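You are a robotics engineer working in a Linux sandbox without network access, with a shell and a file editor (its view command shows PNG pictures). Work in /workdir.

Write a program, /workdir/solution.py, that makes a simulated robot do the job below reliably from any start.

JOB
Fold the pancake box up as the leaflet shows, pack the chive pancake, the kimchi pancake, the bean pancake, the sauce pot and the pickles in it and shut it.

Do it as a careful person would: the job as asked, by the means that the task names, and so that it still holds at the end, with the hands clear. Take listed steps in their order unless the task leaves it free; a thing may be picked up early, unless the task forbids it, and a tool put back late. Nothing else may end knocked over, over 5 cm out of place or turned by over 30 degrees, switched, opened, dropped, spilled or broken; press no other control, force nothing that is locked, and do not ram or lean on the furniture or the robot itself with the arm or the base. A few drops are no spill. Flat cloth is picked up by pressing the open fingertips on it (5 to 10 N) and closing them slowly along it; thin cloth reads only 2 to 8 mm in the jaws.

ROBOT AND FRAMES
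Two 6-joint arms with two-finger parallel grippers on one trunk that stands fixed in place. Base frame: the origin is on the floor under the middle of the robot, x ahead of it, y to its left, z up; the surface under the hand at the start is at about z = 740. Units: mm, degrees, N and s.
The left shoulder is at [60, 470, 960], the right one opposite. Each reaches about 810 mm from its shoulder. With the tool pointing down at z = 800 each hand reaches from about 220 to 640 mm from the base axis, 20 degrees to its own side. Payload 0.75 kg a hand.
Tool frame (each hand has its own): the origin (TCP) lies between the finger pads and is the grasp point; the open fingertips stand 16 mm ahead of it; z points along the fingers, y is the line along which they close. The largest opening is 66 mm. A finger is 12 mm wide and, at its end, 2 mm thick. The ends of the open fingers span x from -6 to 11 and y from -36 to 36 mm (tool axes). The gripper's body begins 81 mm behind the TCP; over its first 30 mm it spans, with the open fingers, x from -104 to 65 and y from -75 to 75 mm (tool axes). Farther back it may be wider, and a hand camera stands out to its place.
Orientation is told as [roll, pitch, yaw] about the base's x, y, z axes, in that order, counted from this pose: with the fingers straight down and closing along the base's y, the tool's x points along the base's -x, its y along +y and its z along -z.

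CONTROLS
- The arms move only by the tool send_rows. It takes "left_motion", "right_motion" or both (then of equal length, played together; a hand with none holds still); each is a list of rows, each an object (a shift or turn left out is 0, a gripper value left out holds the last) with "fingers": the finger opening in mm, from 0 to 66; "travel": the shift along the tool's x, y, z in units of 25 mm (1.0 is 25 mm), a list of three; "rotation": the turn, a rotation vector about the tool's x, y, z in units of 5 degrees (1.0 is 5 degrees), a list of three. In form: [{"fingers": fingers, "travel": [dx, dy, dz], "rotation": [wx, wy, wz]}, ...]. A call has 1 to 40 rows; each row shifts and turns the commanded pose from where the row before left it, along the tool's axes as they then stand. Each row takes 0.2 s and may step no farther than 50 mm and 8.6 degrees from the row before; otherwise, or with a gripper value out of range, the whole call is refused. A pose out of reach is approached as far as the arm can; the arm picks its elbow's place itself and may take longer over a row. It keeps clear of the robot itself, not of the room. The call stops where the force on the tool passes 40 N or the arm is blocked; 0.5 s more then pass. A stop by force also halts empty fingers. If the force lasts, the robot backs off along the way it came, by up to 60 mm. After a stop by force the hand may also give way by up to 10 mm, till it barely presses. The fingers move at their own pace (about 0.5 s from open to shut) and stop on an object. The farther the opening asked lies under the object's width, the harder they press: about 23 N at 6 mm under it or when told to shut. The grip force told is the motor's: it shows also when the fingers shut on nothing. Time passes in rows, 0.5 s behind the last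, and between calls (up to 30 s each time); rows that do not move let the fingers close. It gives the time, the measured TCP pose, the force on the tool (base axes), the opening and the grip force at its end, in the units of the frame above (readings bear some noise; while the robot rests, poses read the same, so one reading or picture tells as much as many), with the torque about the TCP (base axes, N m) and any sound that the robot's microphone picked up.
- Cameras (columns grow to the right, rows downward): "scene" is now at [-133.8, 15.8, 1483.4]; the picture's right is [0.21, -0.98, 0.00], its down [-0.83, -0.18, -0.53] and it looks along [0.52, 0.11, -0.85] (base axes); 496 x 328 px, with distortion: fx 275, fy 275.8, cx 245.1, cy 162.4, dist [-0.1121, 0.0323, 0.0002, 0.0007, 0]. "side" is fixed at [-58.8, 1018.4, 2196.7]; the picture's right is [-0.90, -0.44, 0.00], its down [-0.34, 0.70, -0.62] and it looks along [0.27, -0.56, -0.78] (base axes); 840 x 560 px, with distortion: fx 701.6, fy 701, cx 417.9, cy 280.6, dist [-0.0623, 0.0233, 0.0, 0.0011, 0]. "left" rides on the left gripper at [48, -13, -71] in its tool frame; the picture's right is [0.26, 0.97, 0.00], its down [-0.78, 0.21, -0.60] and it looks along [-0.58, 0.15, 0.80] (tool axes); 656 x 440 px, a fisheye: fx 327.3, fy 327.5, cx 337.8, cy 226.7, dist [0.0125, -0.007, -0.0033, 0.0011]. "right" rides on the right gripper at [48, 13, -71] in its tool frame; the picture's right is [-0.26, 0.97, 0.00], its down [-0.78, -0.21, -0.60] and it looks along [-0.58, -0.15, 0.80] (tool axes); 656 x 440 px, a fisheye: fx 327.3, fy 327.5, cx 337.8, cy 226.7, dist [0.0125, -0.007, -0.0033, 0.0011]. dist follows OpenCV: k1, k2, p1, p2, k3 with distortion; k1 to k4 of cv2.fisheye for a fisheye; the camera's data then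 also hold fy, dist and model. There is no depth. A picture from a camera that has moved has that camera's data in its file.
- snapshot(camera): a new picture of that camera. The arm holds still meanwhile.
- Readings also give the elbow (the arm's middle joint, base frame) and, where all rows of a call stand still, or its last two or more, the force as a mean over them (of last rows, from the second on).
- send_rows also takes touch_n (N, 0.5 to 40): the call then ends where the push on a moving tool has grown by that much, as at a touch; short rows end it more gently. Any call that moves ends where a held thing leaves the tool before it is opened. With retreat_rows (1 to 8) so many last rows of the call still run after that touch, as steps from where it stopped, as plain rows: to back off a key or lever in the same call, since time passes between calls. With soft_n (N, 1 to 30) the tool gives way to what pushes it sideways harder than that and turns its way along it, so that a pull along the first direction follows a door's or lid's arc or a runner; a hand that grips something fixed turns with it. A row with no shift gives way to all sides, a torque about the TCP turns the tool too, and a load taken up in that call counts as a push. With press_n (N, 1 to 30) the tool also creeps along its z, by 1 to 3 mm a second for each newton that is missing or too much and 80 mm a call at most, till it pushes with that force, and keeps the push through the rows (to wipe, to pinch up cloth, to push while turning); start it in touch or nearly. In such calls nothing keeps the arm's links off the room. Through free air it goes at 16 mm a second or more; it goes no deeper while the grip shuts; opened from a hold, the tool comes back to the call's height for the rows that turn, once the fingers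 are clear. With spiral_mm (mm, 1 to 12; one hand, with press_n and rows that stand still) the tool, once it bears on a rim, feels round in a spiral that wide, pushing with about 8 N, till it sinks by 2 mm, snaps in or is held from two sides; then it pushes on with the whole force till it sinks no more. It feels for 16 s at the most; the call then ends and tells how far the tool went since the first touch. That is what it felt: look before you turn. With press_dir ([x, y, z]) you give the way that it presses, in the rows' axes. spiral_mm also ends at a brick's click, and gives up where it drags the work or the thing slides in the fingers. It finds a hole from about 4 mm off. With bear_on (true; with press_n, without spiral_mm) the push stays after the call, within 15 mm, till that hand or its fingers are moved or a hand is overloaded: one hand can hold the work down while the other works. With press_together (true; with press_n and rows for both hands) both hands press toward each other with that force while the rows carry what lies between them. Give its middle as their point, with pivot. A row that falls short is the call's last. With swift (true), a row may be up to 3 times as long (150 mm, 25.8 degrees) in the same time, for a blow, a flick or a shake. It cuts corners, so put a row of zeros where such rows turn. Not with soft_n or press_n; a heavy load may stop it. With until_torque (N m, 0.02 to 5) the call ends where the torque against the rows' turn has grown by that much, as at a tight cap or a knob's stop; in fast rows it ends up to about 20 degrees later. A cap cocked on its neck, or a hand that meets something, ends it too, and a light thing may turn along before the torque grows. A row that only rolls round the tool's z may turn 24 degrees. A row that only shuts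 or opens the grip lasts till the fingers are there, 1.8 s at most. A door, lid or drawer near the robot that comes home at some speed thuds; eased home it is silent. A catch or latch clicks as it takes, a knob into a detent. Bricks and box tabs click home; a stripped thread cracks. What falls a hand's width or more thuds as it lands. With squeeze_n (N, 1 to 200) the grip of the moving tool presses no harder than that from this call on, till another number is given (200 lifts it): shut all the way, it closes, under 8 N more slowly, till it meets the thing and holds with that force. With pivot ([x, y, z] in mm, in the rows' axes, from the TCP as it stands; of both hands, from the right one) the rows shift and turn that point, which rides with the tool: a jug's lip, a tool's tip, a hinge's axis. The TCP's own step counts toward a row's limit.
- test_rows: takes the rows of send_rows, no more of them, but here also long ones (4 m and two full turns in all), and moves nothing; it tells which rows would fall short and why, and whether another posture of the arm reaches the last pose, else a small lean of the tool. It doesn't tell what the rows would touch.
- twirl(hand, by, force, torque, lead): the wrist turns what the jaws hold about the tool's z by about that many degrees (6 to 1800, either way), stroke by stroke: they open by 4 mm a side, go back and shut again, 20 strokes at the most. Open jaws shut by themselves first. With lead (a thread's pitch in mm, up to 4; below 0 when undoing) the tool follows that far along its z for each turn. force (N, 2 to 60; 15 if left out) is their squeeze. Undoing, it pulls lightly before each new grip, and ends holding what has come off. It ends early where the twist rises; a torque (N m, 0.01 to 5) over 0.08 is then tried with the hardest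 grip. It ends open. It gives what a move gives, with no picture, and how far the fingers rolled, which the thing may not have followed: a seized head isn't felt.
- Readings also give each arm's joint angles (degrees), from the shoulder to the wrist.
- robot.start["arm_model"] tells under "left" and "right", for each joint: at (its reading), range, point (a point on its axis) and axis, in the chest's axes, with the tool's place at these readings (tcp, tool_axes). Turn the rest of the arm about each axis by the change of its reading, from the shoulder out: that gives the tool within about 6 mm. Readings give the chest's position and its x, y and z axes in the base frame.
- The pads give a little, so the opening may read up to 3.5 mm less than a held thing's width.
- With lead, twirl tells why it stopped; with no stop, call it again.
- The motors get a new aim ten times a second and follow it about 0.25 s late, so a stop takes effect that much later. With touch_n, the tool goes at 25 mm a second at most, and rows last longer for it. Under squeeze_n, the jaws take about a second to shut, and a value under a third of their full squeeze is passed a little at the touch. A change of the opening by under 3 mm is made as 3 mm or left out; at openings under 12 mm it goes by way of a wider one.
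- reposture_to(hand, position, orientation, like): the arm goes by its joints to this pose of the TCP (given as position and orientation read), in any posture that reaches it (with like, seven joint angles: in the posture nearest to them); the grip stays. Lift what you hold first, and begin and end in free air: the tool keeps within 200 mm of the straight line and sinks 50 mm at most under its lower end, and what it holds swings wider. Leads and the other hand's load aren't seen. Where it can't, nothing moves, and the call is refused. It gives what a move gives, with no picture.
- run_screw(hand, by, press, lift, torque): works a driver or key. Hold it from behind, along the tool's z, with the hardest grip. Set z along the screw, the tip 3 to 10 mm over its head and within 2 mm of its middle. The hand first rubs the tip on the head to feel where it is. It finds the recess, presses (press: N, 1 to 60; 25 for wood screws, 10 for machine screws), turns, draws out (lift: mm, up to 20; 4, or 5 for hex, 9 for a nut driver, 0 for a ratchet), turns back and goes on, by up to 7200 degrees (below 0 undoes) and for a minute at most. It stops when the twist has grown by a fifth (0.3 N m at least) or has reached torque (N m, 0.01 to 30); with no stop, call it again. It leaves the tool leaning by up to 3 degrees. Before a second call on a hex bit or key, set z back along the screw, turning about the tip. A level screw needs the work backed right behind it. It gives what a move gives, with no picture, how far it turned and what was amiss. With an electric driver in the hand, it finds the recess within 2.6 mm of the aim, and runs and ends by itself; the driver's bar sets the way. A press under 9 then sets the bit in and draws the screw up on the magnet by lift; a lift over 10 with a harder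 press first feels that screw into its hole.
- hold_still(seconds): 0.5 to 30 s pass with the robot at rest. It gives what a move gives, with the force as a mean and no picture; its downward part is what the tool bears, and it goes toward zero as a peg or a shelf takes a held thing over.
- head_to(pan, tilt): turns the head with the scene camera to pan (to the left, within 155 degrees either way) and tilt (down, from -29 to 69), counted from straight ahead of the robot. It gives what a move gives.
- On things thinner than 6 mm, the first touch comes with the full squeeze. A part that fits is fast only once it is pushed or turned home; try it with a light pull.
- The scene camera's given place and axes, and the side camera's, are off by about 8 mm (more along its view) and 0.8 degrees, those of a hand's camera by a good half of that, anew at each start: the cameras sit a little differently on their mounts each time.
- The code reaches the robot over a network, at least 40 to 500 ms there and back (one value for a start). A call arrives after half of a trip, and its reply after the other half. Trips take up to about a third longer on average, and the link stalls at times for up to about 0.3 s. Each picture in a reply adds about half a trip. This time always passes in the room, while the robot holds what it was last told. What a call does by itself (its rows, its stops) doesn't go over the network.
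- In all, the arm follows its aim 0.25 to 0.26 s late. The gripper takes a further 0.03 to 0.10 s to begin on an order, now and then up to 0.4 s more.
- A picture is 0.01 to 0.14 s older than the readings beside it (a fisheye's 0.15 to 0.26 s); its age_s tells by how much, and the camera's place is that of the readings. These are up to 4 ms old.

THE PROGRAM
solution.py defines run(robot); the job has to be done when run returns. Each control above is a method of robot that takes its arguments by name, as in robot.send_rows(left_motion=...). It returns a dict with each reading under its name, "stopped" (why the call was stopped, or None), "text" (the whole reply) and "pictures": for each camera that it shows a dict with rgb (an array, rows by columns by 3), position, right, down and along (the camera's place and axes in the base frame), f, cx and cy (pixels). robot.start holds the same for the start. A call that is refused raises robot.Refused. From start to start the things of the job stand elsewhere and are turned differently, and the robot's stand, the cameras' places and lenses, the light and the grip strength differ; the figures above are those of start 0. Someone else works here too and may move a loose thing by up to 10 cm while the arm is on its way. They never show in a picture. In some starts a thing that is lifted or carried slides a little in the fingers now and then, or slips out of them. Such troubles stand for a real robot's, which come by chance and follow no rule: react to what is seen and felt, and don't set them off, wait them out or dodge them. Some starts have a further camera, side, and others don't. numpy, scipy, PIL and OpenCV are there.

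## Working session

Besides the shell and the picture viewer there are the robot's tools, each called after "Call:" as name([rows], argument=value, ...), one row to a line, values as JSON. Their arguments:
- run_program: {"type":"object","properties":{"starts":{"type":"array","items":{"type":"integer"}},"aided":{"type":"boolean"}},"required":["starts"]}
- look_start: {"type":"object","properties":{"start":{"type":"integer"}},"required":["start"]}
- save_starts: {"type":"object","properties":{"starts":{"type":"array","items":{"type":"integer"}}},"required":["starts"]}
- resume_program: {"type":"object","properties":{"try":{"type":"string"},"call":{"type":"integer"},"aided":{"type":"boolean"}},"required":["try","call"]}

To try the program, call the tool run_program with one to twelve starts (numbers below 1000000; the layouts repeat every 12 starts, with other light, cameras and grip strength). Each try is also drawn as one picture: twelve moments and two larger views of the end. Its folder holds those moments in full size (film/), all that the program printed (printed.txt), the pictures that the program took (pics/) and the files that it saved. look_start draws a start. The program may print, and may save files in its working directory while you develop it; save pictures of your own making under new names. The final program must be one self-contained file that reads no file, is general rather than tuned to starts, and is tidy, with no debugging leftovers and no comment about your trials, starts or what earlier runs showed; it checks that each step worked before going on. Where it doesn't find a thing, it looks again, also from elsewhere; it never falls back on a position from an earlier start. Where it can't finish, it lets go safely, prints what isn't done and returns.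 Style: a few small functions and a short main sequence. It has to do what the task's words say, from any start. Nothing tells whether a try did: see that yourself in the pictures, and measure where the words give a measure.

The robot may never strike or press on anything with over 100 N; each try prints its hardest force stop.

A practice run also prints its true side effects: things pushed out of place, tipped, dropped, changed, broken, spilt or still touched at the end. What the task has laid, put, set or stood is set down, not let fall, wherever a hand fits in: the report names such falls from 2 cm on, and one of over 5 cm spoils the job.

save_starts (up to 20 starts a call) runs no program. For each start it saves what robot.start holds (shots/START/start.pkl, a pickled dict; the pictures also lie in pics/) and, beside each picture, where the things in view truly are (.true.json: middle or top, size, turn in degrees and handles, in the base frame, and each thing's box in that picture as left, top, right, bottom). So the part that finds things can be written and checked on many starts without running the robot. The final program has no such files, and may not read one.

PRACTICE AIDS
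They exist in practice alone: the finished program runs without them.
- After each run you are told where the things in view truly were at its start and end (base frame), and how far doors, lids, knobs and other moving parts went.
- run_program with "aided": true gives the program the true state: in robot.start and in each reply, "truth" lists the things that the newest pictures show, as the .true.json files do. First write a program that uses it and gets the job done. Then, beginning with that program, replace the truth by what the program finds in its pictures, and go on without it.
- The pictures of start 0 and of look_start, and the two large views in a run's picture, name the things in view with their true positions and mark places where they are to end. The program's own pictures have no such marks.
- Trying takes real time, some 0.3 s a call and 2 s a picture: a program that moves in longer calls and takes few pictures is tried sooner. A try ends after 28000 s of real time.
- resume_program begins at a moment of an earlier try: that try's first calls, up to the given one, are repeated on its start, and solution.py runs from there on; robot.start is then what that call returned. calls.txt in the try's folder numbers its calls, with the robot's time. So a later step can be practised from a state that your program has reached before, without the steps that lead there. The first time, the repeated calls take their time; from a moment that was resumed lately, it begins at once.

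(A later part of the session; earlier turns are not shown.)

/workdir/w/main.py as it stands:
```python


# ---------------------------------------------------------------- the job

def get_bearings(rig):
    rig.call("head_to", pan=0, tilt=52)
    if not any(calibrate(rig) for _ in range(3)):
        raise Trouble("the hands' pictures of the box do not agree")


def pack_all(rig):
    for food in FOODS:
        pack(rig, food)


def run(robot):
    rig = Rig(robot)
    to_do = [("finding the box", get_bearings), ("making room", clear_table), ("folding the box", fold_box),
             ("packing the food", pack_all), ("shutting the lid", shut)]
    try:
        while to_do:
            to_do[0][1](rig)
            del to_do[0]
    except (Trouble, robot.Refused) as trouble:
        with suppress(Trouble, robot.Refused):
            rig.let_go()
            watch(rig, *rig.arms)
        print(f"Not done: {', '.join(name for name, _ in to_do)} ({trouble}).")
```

Call:
resume_program(try="053_start142", call=227, aided=true)

```text
start 142: the program ran to its end; ended at 1583 s after 441 calls; force stops 0; side effects: none; picture: runs/060_start142/film.png
truly, at the start (base frame, mm): pancake box middle [453.0, -8.0, 741.0], turned 16.0 degrees; chive pancake middle [312.0, 405.0, 748.0], turned -102.0 degrees; pancake box inside top [452.0, -6.0, 743.0], turned 16.0 degrees; kimchi pancake middle [444.0, 514.0, 748.0], turned 45.0 degrees; bean pancake middle [661.0, 292.0, 748.0], turned -160.0 degrees; sauce pot middle [323.0, -331.0, 752.0], turned 71.0 degrees; pickles middle [537.0, -418.0, 752.0], turned 75.0 degrees; pancake box left front ear middle [365.0, -160.0, 741.0], turned to -0.0 degrees (shut 90.0, open 0.0); pancake box left lid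 wing middle [276.0, 191.0, 741.0], turned to 0.0 degrees (shut 90.0, open 0.0); pancake box left back ear middle [299.0, 74.0, 741.0], turned to 0.0 degrees (shut 90.0, open 0.0); pancake box left side middle [332.0, -42.0, 741.0], turned to 0.0 degrees (shut 90.0, open 0.0); pancake box lid middle [389.0, 220.0, 741.0], turned to 0.0 degrees (shut 90.0, open 0.0); pancake box back wall middle [420.0, 108.0, 741.0], turned to -0.0 degrees (shut 90.0, open 0.0); pancake box front wall middle [485.0, -124.0, 741.0], turned to -0.0 degrees (shut 90.0, open 0.0); pancake box wall top middle [493.0, -150.0, 741.0], turned to -0.0 degrees (shut 90.0, open 0.0); pancake box inner wall middle [500.0, -176.0, 741.0], turned to 0.0 degrees (shut 90.0, open 0.0)
truly, at the end (base frame, mm): pancake box middle [403.0, -3.0, 741.0], turned 0.0 degrees; chive pancake middle [446.0, 29.0, 751.0], turned -90.0 degrees; pancake box inside top [403.0, -1.0, 743.0], turned 0.0 degrees; kimchi pancake middle [358.0, 31.0, 751.0], turned -90.0 degrees; bean pancake middle [402.0, -51.0, 751.0], turned 133.0 degrees; sauce pot middle [461.0, -45.0, 755.0], turned 90.0 degrees; pickles middle [346.0, -49.0, 755.0], turned -166.0 degrees; pancake box back wall middle [403.0, 95.0, 766.0], turned to 87.4 degrees (shut 90.0, open 0.0); pancake box right back ear middle [477.0, 91.0, 765.0], turned to 89.5 degrees (shut 90.0, open 0.0); pancake box left back ear middle [328.0, 91.0, 766.0], turned to 89.4 degrees (shut 90.0, open 0.0); pancake box wall top middle [403.0, -96.0, 789.0], turned to 91.2 degrees (shut 90.0, open 0.0); pancake box front wall middle [403.0, -100.0, 766.0], turned to 89.4 degrees (shut 90.0, open 0.0); pancake box lid flap middle [403.0, -88.0, 769.0], turned to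 86.7 degrees (shut 90.0, open 0.0); pancake box inner wall middle [403.0, -92.0, 766.0], turned to 87.9 degrees (shut 90.0, open 0.0); pancake box lid middle [403.0, 4.0, 789.0], turned to 92.9 degrees (shut 90.0, open 0.0); pancake box left front ear middle [330.0, -96.0, 766.0], turned to 89.6 degrees (shut 90.0, open 0.0)
truly, parts that move: pancake box left front ear turns from 90 (shut) to 0 (open) degrees: -0 at the start, -33.1 to 147.7 on the way, 89.6 at the end; pancake box left lid wing turns from 90 (shut) to 0 (open) degrees: 0 at the start, 0 to 162.2 on the way, 93.5 at the end; pancake box left back ear turns from 90 (shut) to 0 (open) degrees: 0 at the start, -33.1 to 160.9 on the way, 89.4 at the end; pancake box left side turns from 90 (shut) to 0 (open) degrees: 0 at the start, 0 to 92 on the way, 89.3 at the end; pancake box lid turns from 90 (shut) to 0 (open) degrees: 0 at the start, 0 to 92.9 on the way, 92.9 at the end; pancake box back wall turns from 90 (shut) to 0 (open) degrees: -0 at the start, -0 to 90.6 on the way, 87.4 at the end; pancake box front wall turns from 90 (shut) to 0 (open) degrees: -0 at the start, -0 to 90 on the way, 89.4 at the end; pancake box wall top turns from 90 (shut) to 0 (open) degrees: -0 at the start, -0 to 98 on the way, 91.2 at the end
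```

```bash
cd /workdir/w && cat ../runs/060_start142/notes.txt | grep -E "held|unprop|==|TROUBLE|WRONG|STOP|ear=[0-9]|lid=|grip [0-9]" | sed -E 's/[a-z]+ [a-z]+ ear=-[0-9/-]+//g' | cut -c1-80
```

```text
249 held e 3,0,2 P 1,-1,0 F -8,5,3 g0
251 unprop e 2,-2,-1 P 0,0,-14 F 7,8,7 g39
254 look[147]    far back ear=98/96
254 == bfear t=532
268 held e -2,0,2 P -1,-1,0 F -1,3,2 g0 box 0,-3,0,0
270 unprop e -3,-4,-1 P 0,0,-14 F -9,-10,20 g38 box -3,-3,-1,0
273 look[160]  near back ear=94/92 
273 == bnear t=578
287 held e 5,1,3 P 1,1,0 F -3,-3,2 g0 box -2,2,0,0
289 unprop e -1,-1,-1 P 0,0,-14 F 8,-8,6 g39 box 1,3,0,0
292 look[137]  far front ear=92/90
292 == ffear t=627
306 held e -2,4,0 P -1,1,0 F -5,-7,2 g0 box 1,2,0,0
308 unprop e -6,3,-1 P 0,0,-14 F -11,12,25 g38 box -3,3,0,0
311 look[117] near front ear=86/85
311 == fnear t=673
337 == front t=738
371 look[112] far back ear=90/96 front=88/89
371 == lock t=822
380 look[120] far back ear=90/96 box -2,1,-1,0
396 look[101] far back ear=90/96 back=28
396 == back t=899
410 look[117] far back ear=90/96 far wing=67
  STOP 418 stopped in row 26 (left hand): the held thing left the tool; the comm
425 look[113] far back ear=90/96 far wing=98 box -2,0,0,0
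425 == fwing t=988 box -2,0,0,0
439 look[112] far back ear=90/96 near wing=68 box -3,0,-1,0
  STOP 447 stopped in row 24 (left hand): the held thing left the tool; the comm
454 look[111] far back ear=90/96 near wing=94 box -2,0,-1,0
454 == nwing t=1089 box -2,0,-1,0
466 look[125] far back ear=90/96 flap=59
466 == flap t=1129
484 grip 42.0 3.5
501 == chive t=1209
518 grip 43.4 4.0
534 == kimchi t=1271
551 grip 47.2 4.2 box -2,-1,0,0
567 == bean t=1331 box -1,-2,0,0
581 grip 47.6 6.2 box -2,-1,0,0
597 == sauce t=1385 box 1,-2,0,0
613 grip 46.4 4.8
629 == pickles t=1439 box -3,-1,-1,0
634 look[264] back=20 lid=18/18
664 look[170] back=89 lid=90/93
668 look[136] back=88/87 lid=92/93
668 == shut t=1582
```

```bash
cd /workdir/w && mkdir -p bak60 && cp core.py rig.py box.py see.py eyes.py fold.py pack.py main.py bak60/ && python3 mk.py steps.py
```

```text
(no output)
```

Call:
run_program(starts=[144,145,146,147,148,149,150,151,152,153,154,155], aided=true)

```text
start 144: the program ran to its end; ended at 1699 s after 759 calls; force stops 0; side effects: none; picture: runs/061_start144/film.png
truly, at the start (base frame, mm): pancake box middle [394.0, 90.0, 741.0], turned 166.0 degrees; chive pancake middle [299.0, 345.0, 748.0], turned -34.0 degrees; pancake box inside top [394.0, 88.0, 743.0], turned 166.0 degrees; kimchi pancake middle [505.0, 438.0, 748.0], turned 110.0 degrees; bean pancake middle [570.0, 309.0, 748.0], turned 143.0 degrees; sauce pot middle [379.0, -353.0, 752.0], turned -25.0 degrees; pickles middle [524.0, -291.0, 752.0], turned -49.0 degrees; pancake box right front ear middle [302.0, 239.0, 741.0], turned to -0.0 degrees (shut 90.0, open 0.0); pancake box right back ear middle [243.0, 4.0, 741.0], turned to 0.0 degrees (shut 90.0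, open 0.0); pancake box right lid wing middle [224.0, -115.0, 741.0], turned to 0.0 degrees (shut 90.0, open 0.0); pancake box back wall middle [365.0, -28.0, 741.0], turned to -0.0 degrees (shut 90.0, open 0.0); pancake box front wall middle [424.0, 207.0, 741.0], turned to -0.0 degrees (shut 90.0, open 0.0); pancake box wall top middle [430.0, 233.0, 741.0], turned to -0.0 degrees (shut 90.0, open 0.0); pancake box lid middle [337.0, -140.0, 741.0], turned to 0.0 degrees (shut 90.0, open 0.0); pancake box inner wall middle [437.0, 259.0, 741.0], turned to 0.0 degrees (shut 90.0, open 0.0); pancake box right side middle [272.0, 120.0, 741.0], turned to 0.0 degrees (shut 90.0, open 0.0)
truly, at the end (base frame, mm): pancake box middle [403.0, -6.0, 741.0], turned 179.0 degrees; chive pancake middle [446.0, 25.0, 751.0], turned -91.0 degrees; pancake box inside top [403.0, -7.0, 743.0], turned 179.0 degrees; kimchi pancake middle [356.0, 29.0, 751.0], turned 89.0 degrees; bean pancake middle [400.0, -55.0, 751.0], turned 73.0 degrees; sauce pot middle [463.0, -49.0, 755.0], turned 3.0 degrees; pickles middle [346.0, -51.0, 755.0], turned 55.0 degrees; pancake box back wall middle [402.0, -103.0, 766.0], turned to 87.4 degrees (shut 90.0, open 0.0); pancake box right back ear middle [327.0, -98.0, 766.0], turned to 89.4 degrees (shut 90.0, open 0.0); pancake box left back ear middle [477.0, -100.0, 766.0], turned to 89.4 degrees (shut 90.0, open 0.0); pancake box wall top middle [404.0, 88.0, 790.0], turned to 90.5 degrees (shut 90.0, open 0.0); pancake box front wall middle [404.0, 91.0, 766.0], turned to 89.4 degrees (shut 90.0, open 0.0); pancake box lid flap middle [404.0, 80.0, 767.0], turned to 86.3 degrees (shut 90.0, open 0.0); pancake box inner wall middle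 [404.0, 84.0, 766.0], turned to 88.6 degrees (shut 90.0, open 0.0); pancake box right front ear middle [332.0, 89.0, 766.0], turned to 89.6 degrees (shut 90.0, open 0.0); pancake box lid middle [403.0, -13.0, 788.0], turned to 93.3 degrees (shut 90.0, open 0.0)
truly, parts that move: pancake box right front ear turns from 90 (shut) to 0 (open) degrees: -0 at the start, -47.4 to 140.3 on the way, 89.6 at the end; pancake box right back ear turns from 90 (shut) to 0 (open) degrees: 0 at the start, -47.3 to 159.1 on the way, 89.4 at the end; pancake box right lid wing turns from 90 (shut) to 0 (open) degrees: 0 at the start, 0 to 161.6 on the way, 90.7 at the end; pancake box back wall turns from 90 (shut) to 0 (open) degrees: -0 at the start, -0 to 90.5 on the way, 87.4 at the end; pancake box front wall turns from 90 (shut) to 0 (open) degrees: -0 at the start, -0 to 90 on the way, 89.4 at the end; pancake box wall top turns from 90 (shut) to 0 (open) degrees: -0 at the start, -0 to 97.5 on the way, 90.5 at the end; pancake box lid turns from 90 (shut) to 0 (open) degrees: 0 at the start, 0 to 93.3 on the way, 93.3 at the end; pancake box inner wall turns from 90 (shut) to 0 (open) degrees: 0 at the start, 0 to 109.4 on the way, 88.6 at the end

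start 145: the program ran to its end; ended at 1501 s after 640 calls; force stops 0; side effects: none; picture: runs/061_start145/film.png
truly, at the start (base frame, mm): pancake box middle [412.0, 68.0, 741.0], turned 172.0 degrees; chive pancake middle [338.0, 377.0, 748.0], turned -147.0 degrees; pancake box inside top [412.0, 67.0, 743.0], turned 172.0 degrees; kimchi pancake middle [484.0, 424.0, 748.0], turned 104.0 degrees; bean pancake middle [608.0, 409.0, 748.0], turned -103.0 degrees; sauce pot middle [339.0, -385.0, 752.0], turned 118.0 degrees; pickles middle [462.0, -364.0, 752.0], turned -18.0 degrees; pancake box inner wall middle [437.0, 242.0, 741.0], turned to 0.0 degrees (shut 90.0, open 0.0); pancake box wall top middle [433.0, 215.0, 741.0], turned to -0.0 degrees (shut 90.0, open 0.0); pancake box back wall middle [394.0, -51.0, 741.0], turned to -0.0 degrees (shut 90.0, open 0.0); pancake box front wall middle [429.0, 188.0, 741.0], turned to -0.0 degrees (shut 90.0, open 0.0); pancake box right back ear middle [270.0, -32.0, 741.0], turned to 0.0 degrees (shut 90.0, open 0.0); pancake box lid middle [377.0, -165.0, 741.0], turned to 0.0 degrees (shut 90.0, open 0.0); pancake box right front ear middle [305.0, 208.0, 741.0], turned to -0.0 degrees (shut 90.0, open 0.0); pancake box right lid wing middle [262.0, -152.0, 741.0], turned to 0.0 degrees (shut 90.0, open 0.0); pancake box left back ear middle [518.0, -69.0, 741.0], turned to 0.0 degrees (shut 90.0, open 0.0)
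truly, at the end (base frame, mm): pancake box middle [401.0, -1.0, 741.0], turned -178.0 degrees; chive pancake middle [445.0, 32.0, 751.0], turned 93.0 degrees; pancake box inside top [402.0, -3.0, 743.0], turned -178.0 degrees; kimchi pancake middle [353.0, 31.0, 751.0], turned 92.0 degrees; bean pancake middle [406.0, -48.0, 751.0], turned 178.0 degrees; sauce pot middle [464.0, -40.0, 755.0], turned 149.0 degrees; pickles middle [348.0, -50.0, 755.0], turned 105.0 degrees; pancake box back wall middle [405.0, -99.0, 766.0], turned to 87.4 degrees (shut 90.0, open 0.0); pancake box left back ear middle [479.0, -92.0, 765.0], turned to 89.4 degrees (shut 90.0, open 0.0); pancake box right back ear middle [330.0, -97.0, 765.0], turned to 89.5 degrees (shut 90.0, open 0.0); pancake box wall top middle [398.0, 92.0, 789.0], turned to 91.8 degrees (shut 90.0, open 0.0); pancake box front wall middle [398.0, 96.0, 766.0], turned to 89.4 degrees (shut 90.0, open 0.0); pancake box lid flap middle [399.0, 84.0, 769.0], turned to 86.7 degrees (shut 90.0, open 0.0); pancake box inner wall middle [399.0, 88.0, 766.0], turned to 87.3 degrees (shut 90.0, open 0.0); pancake box lid middle [402.0, -8.0, 789.0], turned to 92.9 degrees (shut 90.0, open 0.0); pancake box right front ear middle [327.0, 90.0, 765.0], turned to 89.6 degrees (shut 90.0, open 0.0)
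truly, parts that move: pancake box inner wall turns from 90 (shut) to 0 (open) degrees: 0 at the start, 0 to 109.3 on the way, 87.3 at the end; pancake box wall top turns from 90 (shut) to 0 (open) degrees: -0 at the start, -0 to 98 on the way, 91.8 at the end; pancake box back wall turns from 90 (shut) to 0 (open) degrees: -0 at the start, -0 to 90.6 on the way, 87.4 at the end; pancake box front wall turns from 90 (shut) to 0 (open) degrees: -0 at the start, -0 to 90.7 on the way, 89.4 at the end; pancake box right back ear turns from 90 (shut) to 0 (open) degrees: 0 at the start, -68.6 to 164.1 on the way, 89.5 at the end; pancake box lid turns from 90 (shut) to 0 (open) degrees: 0 at the start, 0 to 92.9 on the way, 92.9 at the end; pancake box right front ear turns from 90 (shut) to 0 (open) degrees: -0 at the start, -68.6 to 143.2 on the way, 89.6 at the end; pancake box right lid wing turns from 90 (shut) to 0 (open) degrees: 0 at the start, -0.1 to 170.7 on the way, 90.3 at the end

start 146: the program ran to its end; ended at 1452 s after 602 calls; force stops 0; side effects: none; picture: runs/061_start146/film.png
truly, at the start (base frame, mm): pancake box middle [401.0, 91.0, 741.0], turned 151.0 degrees; chive pancake middle [344.0, 363.0, 748.0], turned 100.0 degrees; pancake box inside top [400.0, 89.0, 743.0], turned 151.0 degrees; kimchi pancake middle [463.0, 398.0, 748.0], turned 125.0 degrees; bean pancake middle [577.0, 325.0, 748.0], turned 36.0 degrees; sauce pot middle [457.0, -280.0, 752.0], turned -26.0 degrees; pickles middle [509.0, -423.0, 752.0], turned -104.0 degrees; pancake box back wall middle [342.0, -15.0, 741.0], turned to -0.0 degrees (shut 90.0, open 0.0); pancake box lid middle [286.0, -116.0, 741.0], turned to 0.0 degrees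 (shut 90.0, open 0.0); pancake box inner wall middle [486.0, 244.0, 741.0], turned to 0.0 degrees (shut 90.0, open 0.0); pancake box wall top middle [473.0, 220.0, 741.0], turned to -0.0 degrees (shut 90.0, open 0.0); pancake box left back ear middle [452.0, -75.0, 741.0], turned to 0.0 degrees (shut 90.0, open 0.0); pancake box right front ear middle [351.0, 259.0, 741.0], turned to -0.0 degrees (shut 90.0, open 0.0); pancake box left lid wing middle [386.0, -175.0, 741.0], turned to 0.0 degrees (shut 90.0, open 0.0); pancake box front wall middle [460.0, 196.0, 741.0], turned to -0.0 degrees (shut 90.0, open 0.0); pancake box right back ear middle [233.0, 47.0, 741.0], turned to 0.0 degrees (shut 90.0, open 0.0)
truly, at the end (base frame, mm): pancake box middle [407.0, -5.0, 741.0], turned 179.0 degrees; chive pancake middle [451.0, 25.0, 751.0], turned 89.0 degrees; pancake box inside top [407.0, -6.0, 743.0], turned 179.0 degrees; kimchi pancake middle [366.0, 30.0, 751.0], turned 89.0 degrees; bean pancake middle [406.0, -55.0, 751.0], turned -36.0 degrees; sauce pot middle [466.0, -58.0, 755.0], turned -9.0 degrees; pickles middle [350.0, -50.0, 755.0], turned 14.0 degrees; pancake box back wall middle [404.0, -102.0, 766.0], turned to 87.4 degrees (shut 90.0, open 0.0); pancake box left back ear middle [479.0, -100.0, 765.0], turned to 89.4 degrees (shut 90.0, open 0.0); pancake box right back ear middle [330.0, -96.0, 765.0], turned to 89.5 degrees (shut 90.0, open 0.0); pancake box wall top middle [409.0, 89.0, 789.0], turned to 91.3 degrees (shut 90.0, open 0.0); pancake box front wall middle [409.0, 92.0, 766.0], turned to 89.4 degrees (shut 90.0, open 0.0); pancake box lid flap middle [409.0, 80.0, 769.0], turned to 86.7 degrees (shut 90.0, open 0.0); pancake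 box inner wall middle [409.0, 85.0, 766.0], turned to 87.8 degrees (shut 90.0, open 0.0); pancake box lid middle [406.0, -12.0, 789.0], turned to 92.9 degrees (shut 90.0, open 0.0); pancake box right front ear middle [337.0, 90.0, 765.0], turned to 89.6 degrees (shut 90.0, open 0.0)
truly, parts that move: pancake box back wall turns from 90 (shut) to 0 (open) degrees: -0 at the start, -0 to 90.5 on the way, 87.4 at the end; pancake box lid turns from 90 (shut) to 0 (open) degrees: 0 at the start, 0 to 92.9 on the way, 92.9 at the end; pancake box inner wall turns from 90 (shut) to 0 (open) degrees: 0 at the start, 0 to 109.4 on the way, 87.8 at the end; pancake box wall top turns from 90 (shut) to 0 (open) degrees: -0 at the start, -0 to 97.7 on the way, 91.3 at the end; pancake box left back ear turns from 90 (shut) to 0 (open) degrees: 0 at the start, -68.1 to 169.2 on the way, 89.4 at the end; pancake box right front ear turns from 90 (shut) to 0 (open) degrees: -0 at the start, -60.4 to 144.7 on the way, 89.6 at the end; pancake box left lid wing turns from 90 (shut) to 0 (open) degrees: 0 at the start, -0.4 to 166.9 on the way, 98.5 at the end; pancake box front wall turns from 90 (shut) to 0 (open) degrees: -0 at the start, -0 to 90 on the way, 89.4 at the end

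start 147: the program ran to its end; ended at 1451 s after 605 calls; force stops 0; side effects: none; picture: runs/061_start147/film.png
truly, at the start (base frame, mm): pancake box middle [418.0, 6.0, 741.0], turned 163.0 degrees; chive pancake middle [301.0, 305.0, 748.0], turned 146.0 degrees; pancake box inside top [418.0, 5.0, 743.0], turned 163.0 degrees; kimchi pancake middle [561.0, 275.0, 748.0], turned -29.0 degrees; bean pancake middle [443.0, 357.0, 748.0], turned -170.0 degrees; sauce pot middle [567.0, -487.0, 752.0], turned -56.0 degrees; pickles middle [318.0, -473.0, 752.0], turned 46.0 degrees; pancake box right front ear middle [335.0, 160.0, 741.0], turned to -0.0 degrees (shut 90.0, open 0.0); pancake box back wall middle [383.0, -109.0, 741.0], turned to -0.0 degrees (shut 90.0, open 0.0); pancake box right back ear middle [263.0, -71.0, 741.0], turned to 0.0 degrees (shut 90.0, open 0.0); pancake box lid middle [349.0, -219.0, 741.0], turned to 0.0 degrees (shut 90.0, open 0.0); pancake box right lid wing middle [237.0, -188.0, 741.0], turned to 0.0 degrees (shut 90.0, open 0.0); pancake box right side middle [298.0, 44.0, 741.0], turned to 0.0 degrees (shut 90.0, open 0.0); pancake box front wall middle [454.0, 122.0, 741.0], turned to -0.0 degrees (shut 90.0, open 0.0); pancake box wall top middle [462.0, 148.0, 741.0], turned to -0.0 degrees (shut 90.0, open 0.0); pancake box inner wall middle [470.0, 174.0, 741.0], turned to 0.0 degrees (shut 90.0, open 0.0)
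truly, at the end (base frame, mm): pancake box middle [392.0, 3.0, 741.0], turned 178.0 degrees; chive pancake middle [437.0, 31.0, 751.0], turned 88.0 degrees; pancake box inside top [392.0, 2.0, 743.0], turned 178.0 degrees; kimchi pancake middle [349.0, 36.0, 751.0], turned -92.0 degrees; bean pancake middle [389.0, -46.0, 751.0], turned 116.0 degrees; sauce pot middle [450.0, -47.0, 755.0], turned -8.0 degrees; pickles middle [334.0, -44.0, 755.0], turned 173.0 degrees; pancake box back wall middle [389.0, -94.0, 766.0], turned to 87.4 degrees (shut 90.0, open 0.0); pancake box left back ear middle [464.0, -92.0, 765.0], turned to 89.4 degrees (shut 90.0, open 0.0); pancake box right back ear middle [315.0, -88.0, 766.0], turned to 89.4 degrees (shut 90.0, open 0.0); pancake box wall top middle [395.0, 97.0, 789.0], turned to 90.8 degrees (shut 90.0, open 0.0); pancake box lid flap middle [394.0, 89.0, 769.0], turned to 86.8 degrees (shut 90.0, open 0.0); pancake box front wall middle [395.0, 100.0, 766.0], turned to 89.4 degrees (shut 90.0, open 0.0); pancake box inner wall middle [394.0, 93.0, 766.0], turned to 88.3 degrees (shut 90.0, open 0.0); pancake box lid middle [392.0, -4.0, 789.0], turned to 92.8 degrees (shut 90.0, open 0.0); pancake box right front ear middle [322.0, 99.0, 766.0], turned to 89.6 degrees (shut 90.0, open 0.0)
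truly, parts that move: pancake box right front ear turns from 90 (shut) to 0 (open) degrees: -0 at the start, -68.1 to 141.2 on the way, 89.6 at the end; pancake box back wall turns from 90 (shut) to 0 (open) degrees: -0 at the start, -0 to 90.5 on the way, 87.4 at the end; pancake box right back ear turns from 90 (shut) to 0 (open) degrees: 0 at the start, -68 to 161.7 on the way, 89.4 at the end; pancake box lid turns from 90 (shut) to 0 (open) degrees: 0 at the start, 0 to 92.8 on the way, 92.8 at the end; pancake box right lid wing turns from 90 (shut) to 0 (open) degrees: 0 at the start, 0 to 159.2 on the way, 87.8 at the end; pancake box right side turns from 90 (shut) to 0 (open) degrees: 0 at the start, 0 to 157.6 on the way, 89.8 at the end; pancake box front wall turns from 90 (shut) to 0 (open) degrees: -0 at the start, -0 to 90.1 on the way, 89.4 at the end; pancake box wall top turns from 90 (shut) to 0 (open) degrees: -0 at the start, -0 to 97.7 on the way, 90.8 at the end

start 148: the program ran to its end; ended at 1434 s after 609 calls; force stops 0; side effects: none; picture: runs/061_start148/film.png
truly, at the start (base frame, mm): pancake box middle [432.0, 58.0, 741.0], turned 158.0 degrees; chive pancake middle [303.0, 392.0, 748.0], turned -132.0 degrees; pancake box inside top [432.0, 57.0, 743.0], turned 158.0 degrees; kimchi pancake middle [638.0, 428.0, 748.0], turned 130.0 degrees; bean pancake middle [585.0, 309.0, 748.0], turned 130.0 degrees; sauce pot middle [565.0, -389.0, 752.0], turned -25.0 degrees; pickles middle [435.0, -371.0, 752.0], turned -60.0 degrees; pancake box right front ear middle [361.0, 219.0, 741.0], turned to -0.0 degrees (shut 90.0, open 0.0); pancake box right side middle [316.0, 105.0, 741.0], turned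 to 0.0 degrees (shut 90.0, open 0.0); pancake box lid middle [345.0, -161.0, 741.0], turned to 0.0 degrees (shut 90.0, open 0.0); pancake box back wall middle [388.0, -54.0, 741.0], turned to -0.0 degrees (shut 90.0, open 0.0); pancake box front wall middle [477.0, 170.0, 741.0], turned to -0.0 degrees (shut 90.0, open 0.0); pancake box wall top middle [488.0, 196.0, 741.0], turned to -0.0 degrees (shut 90.0, open 0.0); pancake box right lid wing middle [236.0, -121.0, 741.0], turned to 0.0 degrees (shut 90.0, open 0.0); pancake box inner wall middle [498.0, 221.0, 741.0], turned to 0.0 degrees (shut 90.0, open 0.0); pancake box right back ear middle [271.0, -7.0, 741.0], turned to 0.0 degrees (shut 90.0, open 0.0)
truly, at the end (base frame, mm): pancake box middle [398.0, 4.0, 741.0], turned -178.0 degrees; chive pancake middle [441.0, 36.0, 751.0], turned 92.0 degrees; pancake box inside top [398.0, 2.0, 743.0], turned -178.0 degrees; kimchi pancake middle [353.0, 30.0, 751.0], turned 92.0 degrees; bean pancake middle [397.0, -46.0, 751.0], turned 64.0 degrees; sauce pot middle [457.0, -40.0, 755.0], turned 17.0 degrees; pickles middle [344.0, -45.0, 755.0], turned 61.0 degrees; pancake box back wall middle [402.0, -93.0, 766.0], turned to 87.5 degrees (shut 90.0, open 0.0); pancake box left back ear middle [476.0, -86.0, 765.0], turned to 89.5 degrees (shut 90.0, open 0.0); pancake box right back ear middle [328.0, -92.0, 765.0], turned to 89.5 degrees (shut 90.0, open 0.0); pancake box wall top middle [395.0, 98.0, 789.0], turned to 92.3 degrees (shut 90.0, open 0.0); pancake box front wall middle [394.0, 101.0, 766.0], turned to 89.4 degrees (shut 90.0, open 0.0); pancake box inner wall middle [395.0, 94.0, 766.0], turned to 86.9 degrees (shut 90.0, open 0.0);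 pancake box lid flap middle [395.0, 89.0, 766.0], turned to 86.0 degrees (shut 90.0, open 0.0); pancake box right front ear middle [323.0, 95.0, 765.0], turned to 89.6 degrees (shut 90.0, open 0.0); pancake box lid middle [399.0, -3.0, 788.0], turned to 93.6 degrees (shut 90.0, open 0.0)
truly, parts that move: pancake box right front ear turns from 90 (shut) to 0 (open) degrees: -0 at the start, -62.4 to 143 on the way, 89.6 at the end; pancake box right side turns from 90 (shut) to 0 (open) degrees: 0 at the start, 0 to 155.8 on the way, 90.6 at the end; pancake box lid turns from 90 (shut) to 0 (open) degrees: 0 at the start, 0 to 93.6 on the way, 93.6 at the end; pancake box back wall turns from 90 (shut) to 0 (open) degrees: -0 at the start, -0 to 90.6 on the way, 87.5 at the end; pancake box front wall turns from 90 (shut) to 0 (open) degrees: -0 at the start, -0 to 90.8 on the way, 89.4 at the end; pancake box wall top turns from 90 (shut) to 0 (open) degrees: -0 at the start, -0 to 97.9 on the way, 92.3 at the end; pancake box right lid wing turns from 90 (shut) to 0 (open) degrees: 0 at the start, 0 to 162.8 on the way, 94.8 at the end; pancake box inner wall turns from 90 (shut) to 0 (open) degrees: 0 at the start, 0 to 109.2 on the way, 86.9 at the end

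start 149: the program ran to its end; ended at 1466 s after 582 calls; force stops 0; side effects: none; picture: runs/061_start149/film.png
truly, at the start (base frame, mm): pancake box middle [456.0, 66.0, 741.0], turned 172.0 degrees; chive pancake middle [299.0, 294.0, 748.0], turned -92.0 degrees; pancake box inside top [456.0, 64.0, 743.0], turned 172.0 degrees; kimchi pancake middle [375.0, 423.0, 748.0], turned 53.0 degrees; bean pancake middle [636.0, 299.0, 748.0], turned -131.0 degrees; sauce pot middle [422.0, -376.0, 752.0], turned -51.0 degrees; pickles middle [496.0, -473.0, 752.0], turned -131.0 degrees; pancake box right back ear middle [314.0, -35.0, 741.0], turned to 0.0 degrees (shut 90.0, open 0.0); pancake box right lid wing middle [306.0, -154.0, 741.0], turned to 0.0 degrees (shut 90.0, open 0.0); pancake box back wall middle [438.0, -54.0, 741.0], turned to -0.0 degrees (shut 90.0, open 0.0); pancake box lid middle [421.0, -168.0, 741.0], turned to 0.0 degrees (shut 90.0, open 0.0); pancake box right side middle [332.0, 84.0, 741.0], turned to 0.0 degrees (shut 90.0, open 0.0); pancake box right front ear middle [350.0, 205.0, 741.0], turned to -0.0 degrees (shut 90.0, open 0.0); pancake box lid flap middle [405.0, -278.0, 741.0], turned to 0.0 degrees (shut 90.0, open 0.0); pancake box left lid wing middle [536.0, -188.0, 741.0], turned to 0.0 degrees (shut 90.0, open 0.0); pancake box front wall middle [474.0, 185.0, 741.0], turned to -0.0 degrees (shut 90.0, open 0.0)
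truly, at the end (base frame, mm): pancake box middle [395.0, -10.0, 741.0], turned 179.0 degrees; chive pancake middle [439.0, 22.0, 751.0], turned -90.0 degrees; pancake box inside top [395.0, -12.0, 743.0], turned 179.0 degrees; kimchi pancake middle [353.0, 22.0, 751.0], turned -91.0 degrees; bean pancake middle [396.0, -56.0, 751.0], turned 156.0 degrees; sauce pot middle [455.0, -55.0, 755.0], turned -11.0 degrees; pickles middle [338.0, -57.0, 755.0], turned 0.0 degrees; pancake box back wall middle [393.0, -108.0, 766.0], turned to 87.4 degrees (shut 90.0, open 0.0); pancake box left back ear middle [468.0, -104.0, 765.0], turned to 89.4 degrees (shut 90.0, open 0.0); pancake box right back ear middle [319.0, -103.0, 766.0], turned to 89.4 degrees (shut 90.0, open 0.0); pancake box wall top middle [396.0, 83.0, 789.0], turned to 91.6 degrees (shut 90.0, open 0.0); pancake box front wall middle [396.0, 87.0, 766.0], turned to 89.4 degrees (shut 90.0, open 0.0); pancake box lid flap middle [395.0, 75.0, 769.0], turned to 86.7 degrees (shut 90.0, open 0.0); pancake box inner wall middle [396.0, 80.0, 766.0], turned to 87.5 degrees (shut 90.0, open 0.0); pancake box lid middle [394.0, -17.0, 789.0], turned to 92.9 degrees (shut 90.0, open 0.0); pancake box left front ear middle [468.0, 83.0, 765.0], turned to 89.6 degrees (shut 90.0, open 0.0)
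truly, parts that move: pancake box right back ear turns from 90 (shut) to 0 (open) degrees: 0 at the start, -65.7 to 161.7 on the way, 89.4 at the end; pancake box right lid wing turns from 90 (shut) to 0 (open) degrees: 0 at the start, 0 to 166.2 on the way, 89.5 at the end; pancake box back wall turns from 90 (shut) to 0 (open) degrees: -0 at the start, -0 to 90.5 on the way, 87.4 at the end; pancake box lid turns from 90 (shut) to 0 (open) degrees: 0 at the start, 0 to 92.9 on the way, 92.9 at the end; pancake box right side turns from 90 (shut) to 0 (open) degrees: 0 at the start, 0 to 156.8 on the way, 89.4 at the end; pancake box right front ear turns from 90 (shut) to 0 (open) degrees: -0 at the start, -65.7 to 147.3 on the way, 89.6 at the end; pancake box lid flap turns from 90 (shut) to 0 (open) degrees: 0 at the start, -4.3 to 114 on the way, 86.7 at the end; pancake box left lid wing turns from 90 (shut) to 0 (open) degrees: 0 at the start, 0 to 162.5 on the way, 92.9 at the end

start 150: the program ran to its end; ended at 1466 s after 634 calls; force stops 0; side effects: none; picture: runs/061_start150/film.png
truly, at the start (base frame, mm): pancake box middle [439.0, -37.0, 741.0], turned -179.0 degrees; chive pancake middle [373.0, 353.0, 748.0], turned 89.0 degrees; pancake box inside top [439.0, -39.0, 743.0], turned -179.0 degrees; kimchi pancake middle [587.0, 312.0, 748.0], turned -93.0 degrees; bean pancake middle [402.0, 227.0, 748.0], turned 66.0 degrees; sauce pot middle [362.0, -502.0, 752.0], turned -61.0 degrees; pickles middle [431.0, -602.0, 752.0], turned -143.0 degrees; pancake box right front ear middle [311.0, 83.0, 741.0], turned to -0.0 degrees (shut 90.0, open 0.0); pancake box front wall middle [437.0, 84.0, 741.0], turned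 to -0.0 degrees (shut 90.0, open 0.0); pancake box wall top middle [437.0, 111.0, 741.0], turned to -0.0 degrees (shut 90.0, open 0.0); pancake box inner wall middle [436.0, 138.0, 741.0], turned to 0.0 degrees (shut 90.0, open 0.0); pancake box right side middle [313.0, -39.0, 741.0], turned to 0.0 degrees (shut 90.0, open 0.0); pancake box right lid wing middle [326.0, -278.0, 741.0], turned to 0.0 degrees (shut 90.0, open 0.0); pancake box right back ear middle [315.0, -159.0, 741.0], turned to 0.0 degrees (shut 90.0, open 0.0); pancake box lid middle [442.0, -273.0, 741.0], turned to 0.0 degrees (shut 90.0, open 0.0); pancake box left front ear middle [563.0, 87.0, 741.0], turned to -0.0 degrees (shut 90.0, open 0.0)
truly, at the end (base frame, mm): pancake box middle [394.0, -5.0, 741.0], turned 178.0 degrees; chive pancake middle [440.0, 25.0, 751.0], turned 88.0 degrees; pancake box inside top [394.0, -7.0, 743.0], turned 178.0 degrees; kimchi pancake middle [351.0, 27.0, 751.0], turned -92.0 degrees; bean pancake middle [388.0, -56.0, 751.0], turned 7.0 degrees; sauce pot middle [452.0, -49.0, 755.0], turned -4.0 degrees; pickles middle [338.0, -52.0, 755.0], turned 5.0 degrees; pancake box back wall middle [391.0, -103.0, 766.0], turned to 87.4 degrees (shut 90.0, open 0.0); pancake box left back ear middle [465.0, -101.0, 765.0], turned to 89.4 degrees (shut 90.0, open 0.0); pancake box right back ear middle [317.0, -96.0, 765.0], turned to 89.5 degrees (shut 90.0, open 0.0); pancake box wall top middle [397.0, 88.0, 789.0], turned to 91.3 degrees (shut 90.0, open 0.0); pancake box front wall middle [397.0, 92.0, 766.0], turned to 89.4 degrees (shut 90.0, open 0.0); pancake box inner wall middle [397.0, 85.0, 766.0], turned to 87.8 degrees (shut 90.0, open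 0.0); pancake box lid flap middle [397.0, 80.0, 767.0], turned to 86.3 degrees (shut 90.0, open 0.0); pancake box lid middle [394.0, -12.0, 788.0], turned to 93.4 degrees (shut 90.0, open 0.0); pancake box right front ear middle [325.0, 91.0, 765.0], turned to 89.6 degrees (shut 90.0, open 0.0)
truly, parts that move: pancake box right front ear turns from 90 (shut) to 0 (open) degrees: -0 at the start, -59.7 to 143.3 on the way, 89.6 at the end; pancake box front wall turns from 90 (shut) to 0 (open) degrees: -0 at the start, -0 to 90 on the way, 89.4 at the end; pancake box wall top turns from 90 (shut) to 0 (open) degrees: -0 at the start, -0 to 97.8 on the way, 91.3 at the end; pancake box inner wall turns from 90 (shut) to 0 (open) degrees: 0 at the start, 0 to 109.5 on the way, 87.8 at the end; pancake box right side turns from 90 (shut) to 0 (open) degrees: 0 at the start, 0 to 155 on the way, 90.8 at the end; pancake box right lid wing turns from 90 (shut) to 0 (open) degrees: 0 at the start, 0 to 169.8 on the way, 88.4 at the end; pancake box right back ear turns from 90 (shut) to 0 (open) degrees: 0 at the start, -59.7 to 161.6 on the way, 89.5 at the end; pancake box lid turns from 90 (shut) to 0 (open) degrees: 0 at the start, 0 to 93.4 on the way, 93.4 at the end

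start 151: the program ran to its end; ended at 1601 s after 661 calls; force stops 0; side effects: none; picture: runs/061_start151/film.png
truly, at the start (base frame, mm): pancake box middle [477.0, -37.0, 741.0], turned 20.0 degrees; chive pancake middle [349.0, 374.0, 748.0], turned -29.0 degrees; pancake box inside top [476.0, -35.0, 743.0], turned 20.0 degrees; kimchi pancake middle [580.0, 500.0, 748.0], turned -153.0 degrees; bean pancake middle [636.0, 223.0, 748.0], turned -170.0 degrees; sauce pot middle [712.0, -292.0, 752.0], turned 151.0 degrees; pickles middle [528.0, -303.0, 752.0], turned 162.0 degrees; pancake box left side middle [359.0, -80.0, 741.0], turned to 0.0 degrees (shut 90.0, open 0.0); pancake box left lid wing middle [285.0, 148.0, 741.0], turned to 0.0 degrees (shut 90.0, open 0.0); pancake box left back ear middle [317.0, 33.0, 741.0], turned to 0.0 degrees (shut 90.0, open 0.0); pancake box lid middle [395.0, 185.0, 741.0], turned to 0.0 degrees (shut 90.0, open 0.0); pancake box left front ear middle [401.0, -195.0, 741.0], turned to -0.0 degrees (shut 90.0, open 0.0); pancake box lid flap middle [356.0, 289.0, 741.0], turned to 0.0 degrees (shut 90.0, open 0.0); pancake box back wall middle [435.0, 77.0, 741.0], turned to -0.0 degrees (shut 90.0, open 0.0); pancake box right lid wing middle [502.0, 228.0, 741.0], turned to 0.0 degrees (shut 90.0, open 0.0); pancake box front wall middle [519.0, -150.0, 741.0], turned to -0.0 degrees (shut 90.0, open 0.0)
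truly, at the end (base frame, mm): pancake box middle [391.0, -4.0, 741.0], turned 0.0 degrees; chive pancake middle [435.0, 29.0, 751.0], turned -90.0 degrees; pancake box inside top [391.0, -2.0, 743.0], turned 0.0 degrees; kimchi pancake middle [347.0, 28.0, 751.0], turned 90.0 degrees; bean pancake middle [392.0, -50.0, 751.0], turned 129.0 degrees; sauce pot middle [448.0, -51.0, 755.0], turned -180.0 degrees; pickles middle [334.0, -49.0, 755.0], turned -87.0 degrees; pancake box back wall middle [391.0, 94.0, 766.0], turned to 87.4 degrees (shut 90.0, open 0.0); pancake box left back ear middle [316.0, 90.0, 766.0], turned to 89.4 degrees (shut 90.0, open 0.0); pancake box right back ear middle [466.0, 90.0, 765.0], turned to 89.4 degrees (shut 90.0, open 0.0); pancake box wall top middle [391.0, -97.0, 789.0], turned to 90.6 degrees (shut 90.0, open 0.0); pancake box lid flap middle [391.0, -89.0, 769.0], turned to 86.9 degrees (shut 90.0, open 0.0); pancake box front wall middle [391.0, -101.0, 766.0], turned to 89.4 degrees (shut 90.0, open 0.0); pancake box inner wall middle [391.0, -93.0, 766.0], turned to 88.5 degrees (shut 90.0, open 0.0); pancake box lid middle [391.0, 3.0, 789.0], turned to 92.7 degrees (shut 90.0, open 0.0); pancake box left front ear middle [318.0, -97.0, 766.0], turned to 89.6 degrees (shut 90.0, open 0.0)
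truly, parts that move: pancake box left side turns from 90 (shut) to 0 (open) degrees: 0 at the start, 0 to 148.6 on the way, 89.2 at the end; pancake box left lid wing turns from 90 (shut) to 0 (open) degrees: 0 at the start, 0 to 162 on the way, 93 at the end; pancake box left back ear turns from 90 (shut) to 0 (open) degrees: 0 at the start, -35.5 to 159.2 on the way, 89.4 at the end; pancake box lid turns from 90 (shut) to 0 (open) degrees: 0 at the start, 0 to 92.7 on the way, 92.7 at the end; pancake box left front ear turns from 90 (shut) to 0 (open) degrees: -0 at the start, -35.6 to 140.5 on the way, 89.6 at the end; pancake box lid flap turns from 90 (shut) to 0 (open) degrees: 0 at the start, -5.8 to 114 on the way, 86.9 at the end; pancake box back wall turns from 90 (shut) to 0 (open) degrees: -0 at the start, -0 to 90.5 on the way, 87.4 at the end; pancake box right lid wing turns from 90 (shut) to 0 (open) degrees: 0 at the start, -0.6 to 165.4 on the way, 97.3 at the end

start 152: the program ran to its end; ended at 1461 s after 585 calls; force stops 0; side effects: none; picture: runs/061_start152/film.png
truly, at the start (base frame, mm): pancake box middle [432.0, 35.0, 741.0], turned 169.0 degrees; chive pancake middle [370.0, 399.0, 748.0], turned 118.0 degrees; pancake box inside top [432.0, 34.0, 743.0], turned 169.0 degrees; kimchi pancake middle [689.0, 287.0, 748.0], turned 85.0 degrees; bean pancake middle [307.0, 266.0, 748.0], turned 117.0 degrees; sauce pot middle [383.0, -554.0, 752.0], turned 65.0 degrees; pickles middle [558.0, -542.0, 752.0], turned -23.0 degrees; pancake box right side middle [309.0, 59.0, 741.0], turned to 0.0 degrees (shut 90.0, open 0.0); pancake box right front ear middle [332.0, 179.0, 741.0], turned to -0.0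 degrees (shut 90.0, open 0.0); pancake box front wall middle [455.0, 154.0, 741.0], turned to -0.0 degrees (shut 90.0, open 0.0); pancake box wall top middle [460.0, 181.0, 741.0], turned to -0.0 degrees (shut 90.0, open 0.0); pancake box right lid wing middle [274.0, -178.0, 741.0], turned to 0.0 degrees (shut 90.0, open 0.0); pancake box inner wall middle [465.0, 207.0, 741.0], turned to 0.0 degrees (shut 90.0, open 0.0); pancake box right back ear middle [286.0, -59.0, 741.0], turned to 0.0 degrees (shut 90.0, open 0.0); pancake box lid middle [388.0, -197.0, 741.0], turned to 0.0 degrees (shut 90.0, open 0.0); pancake box back wall middle [410.0, -83.0, 741.0], turned to -0.0 degrees (shut 90.0, open 0.0)
truly, at the end (base frame, mm): pancake box middle [388.0, -8.0, 741.0], turned 179.0 degrees; chive pancake middle [431.0, 21.0, 751.0], turned 89.0 degrees; pancake box inside top [388.0, -10.0, 743.0], turned 179.0 degrees; kimchi pancake middle [342.0, 24.0, 751.0], turned 89.0 degrees; bean pancake middle [388.0, -58.0, 751.0], turned 67.0 degrees; pickles middle [331.0, -53.0, 755.0], turned 117.0 degrees; pancake box back wall middle [387.0, -106.0, 766.0], turned to 87.4 degrees (shut 90.0, open 0.0); pancake box left back ear middle [461.0, -103.0, 765.0], turned to 89.5 degrees (shut 90.0, open 0.0); pancake box wall top middle [389.0, 85.0, 789.0], turned to 91.2 degrees (shut 90.0, open 0.0); pancake box front wall middle [389.0, 88.0, 766.0], turned to 89.4 degrees (shut 90.0, open 0.0); pancake box lid flap middle [389.0, 77.0, 769.0], turned to 86.7 degrees (shut 90.0, open 0.0); pancake box lid middle [388.0, -15.0, 789.0], turned to 92.9 degrees (shut 90.0, open 0.0); pancake box inner wall middle [389.0, 81.0, 766.0], turned to 88.0 degrees (shut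 90.0, open 0.0); pancake box right front ear middle [317.0, 86.0, 766.0], turned to 89.6 degrees (shut 90.0, open 0.0); pancake box left front ear middle [461.0, 84.0, 765.0], turned to 89.6 degrees (shut 90.0, open 0.0); pancake box right lid wing middle [290.0, -11.0, 770.0], turned to 88.0 degrees (shut 90.0, open 0.0)
truly, parts that move: pancake box right side turns from 90 (shut) to 0 (open) degrees: 0 at the start, 0 to 148.2 on the way, 89.3 at the end; pancake box right front ear turns from 90 (shut) to 0 (open) degrees: -0 at the start, -34.2 to 146.6 on the way, 89.6 at the end; pancake box front wall turns from 90 (shut) to 0 (open) degrees: -0 at the start, -0 to 90 on the way, 89.4 at the end; pancake box wall top turns from 90 (shut) to 0 (open) degrees: -0 at the start, -0 to 97.7 on the way, 91.2 at the end; pancake box right lid wing turns from 90 (shut) to 0 (open) degrees: 0 at the start, 0 to 156.7 on the way, 88 at the end; pancake box inner wall turns from 90 (shut) to 0 (open) degrees: 0 at the start, 0 to 109.5 on the way, 88 at the end; pancake box right back ear turns from 90 (shut) to 0 (open) degrees: 0 at the start, -34.1 to 163.4 on the way, 89.4 at the end; pancake box lid turns from 90 (shut) to 0 (open) degrees: 0 at the start, 0 to 92.9 on the way, 92.9 at the end

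start 153: the program ran to its end; ended at 1404 s after 600 calls; force stops 0; side effects: none; picture: runs/061_start153/film.png
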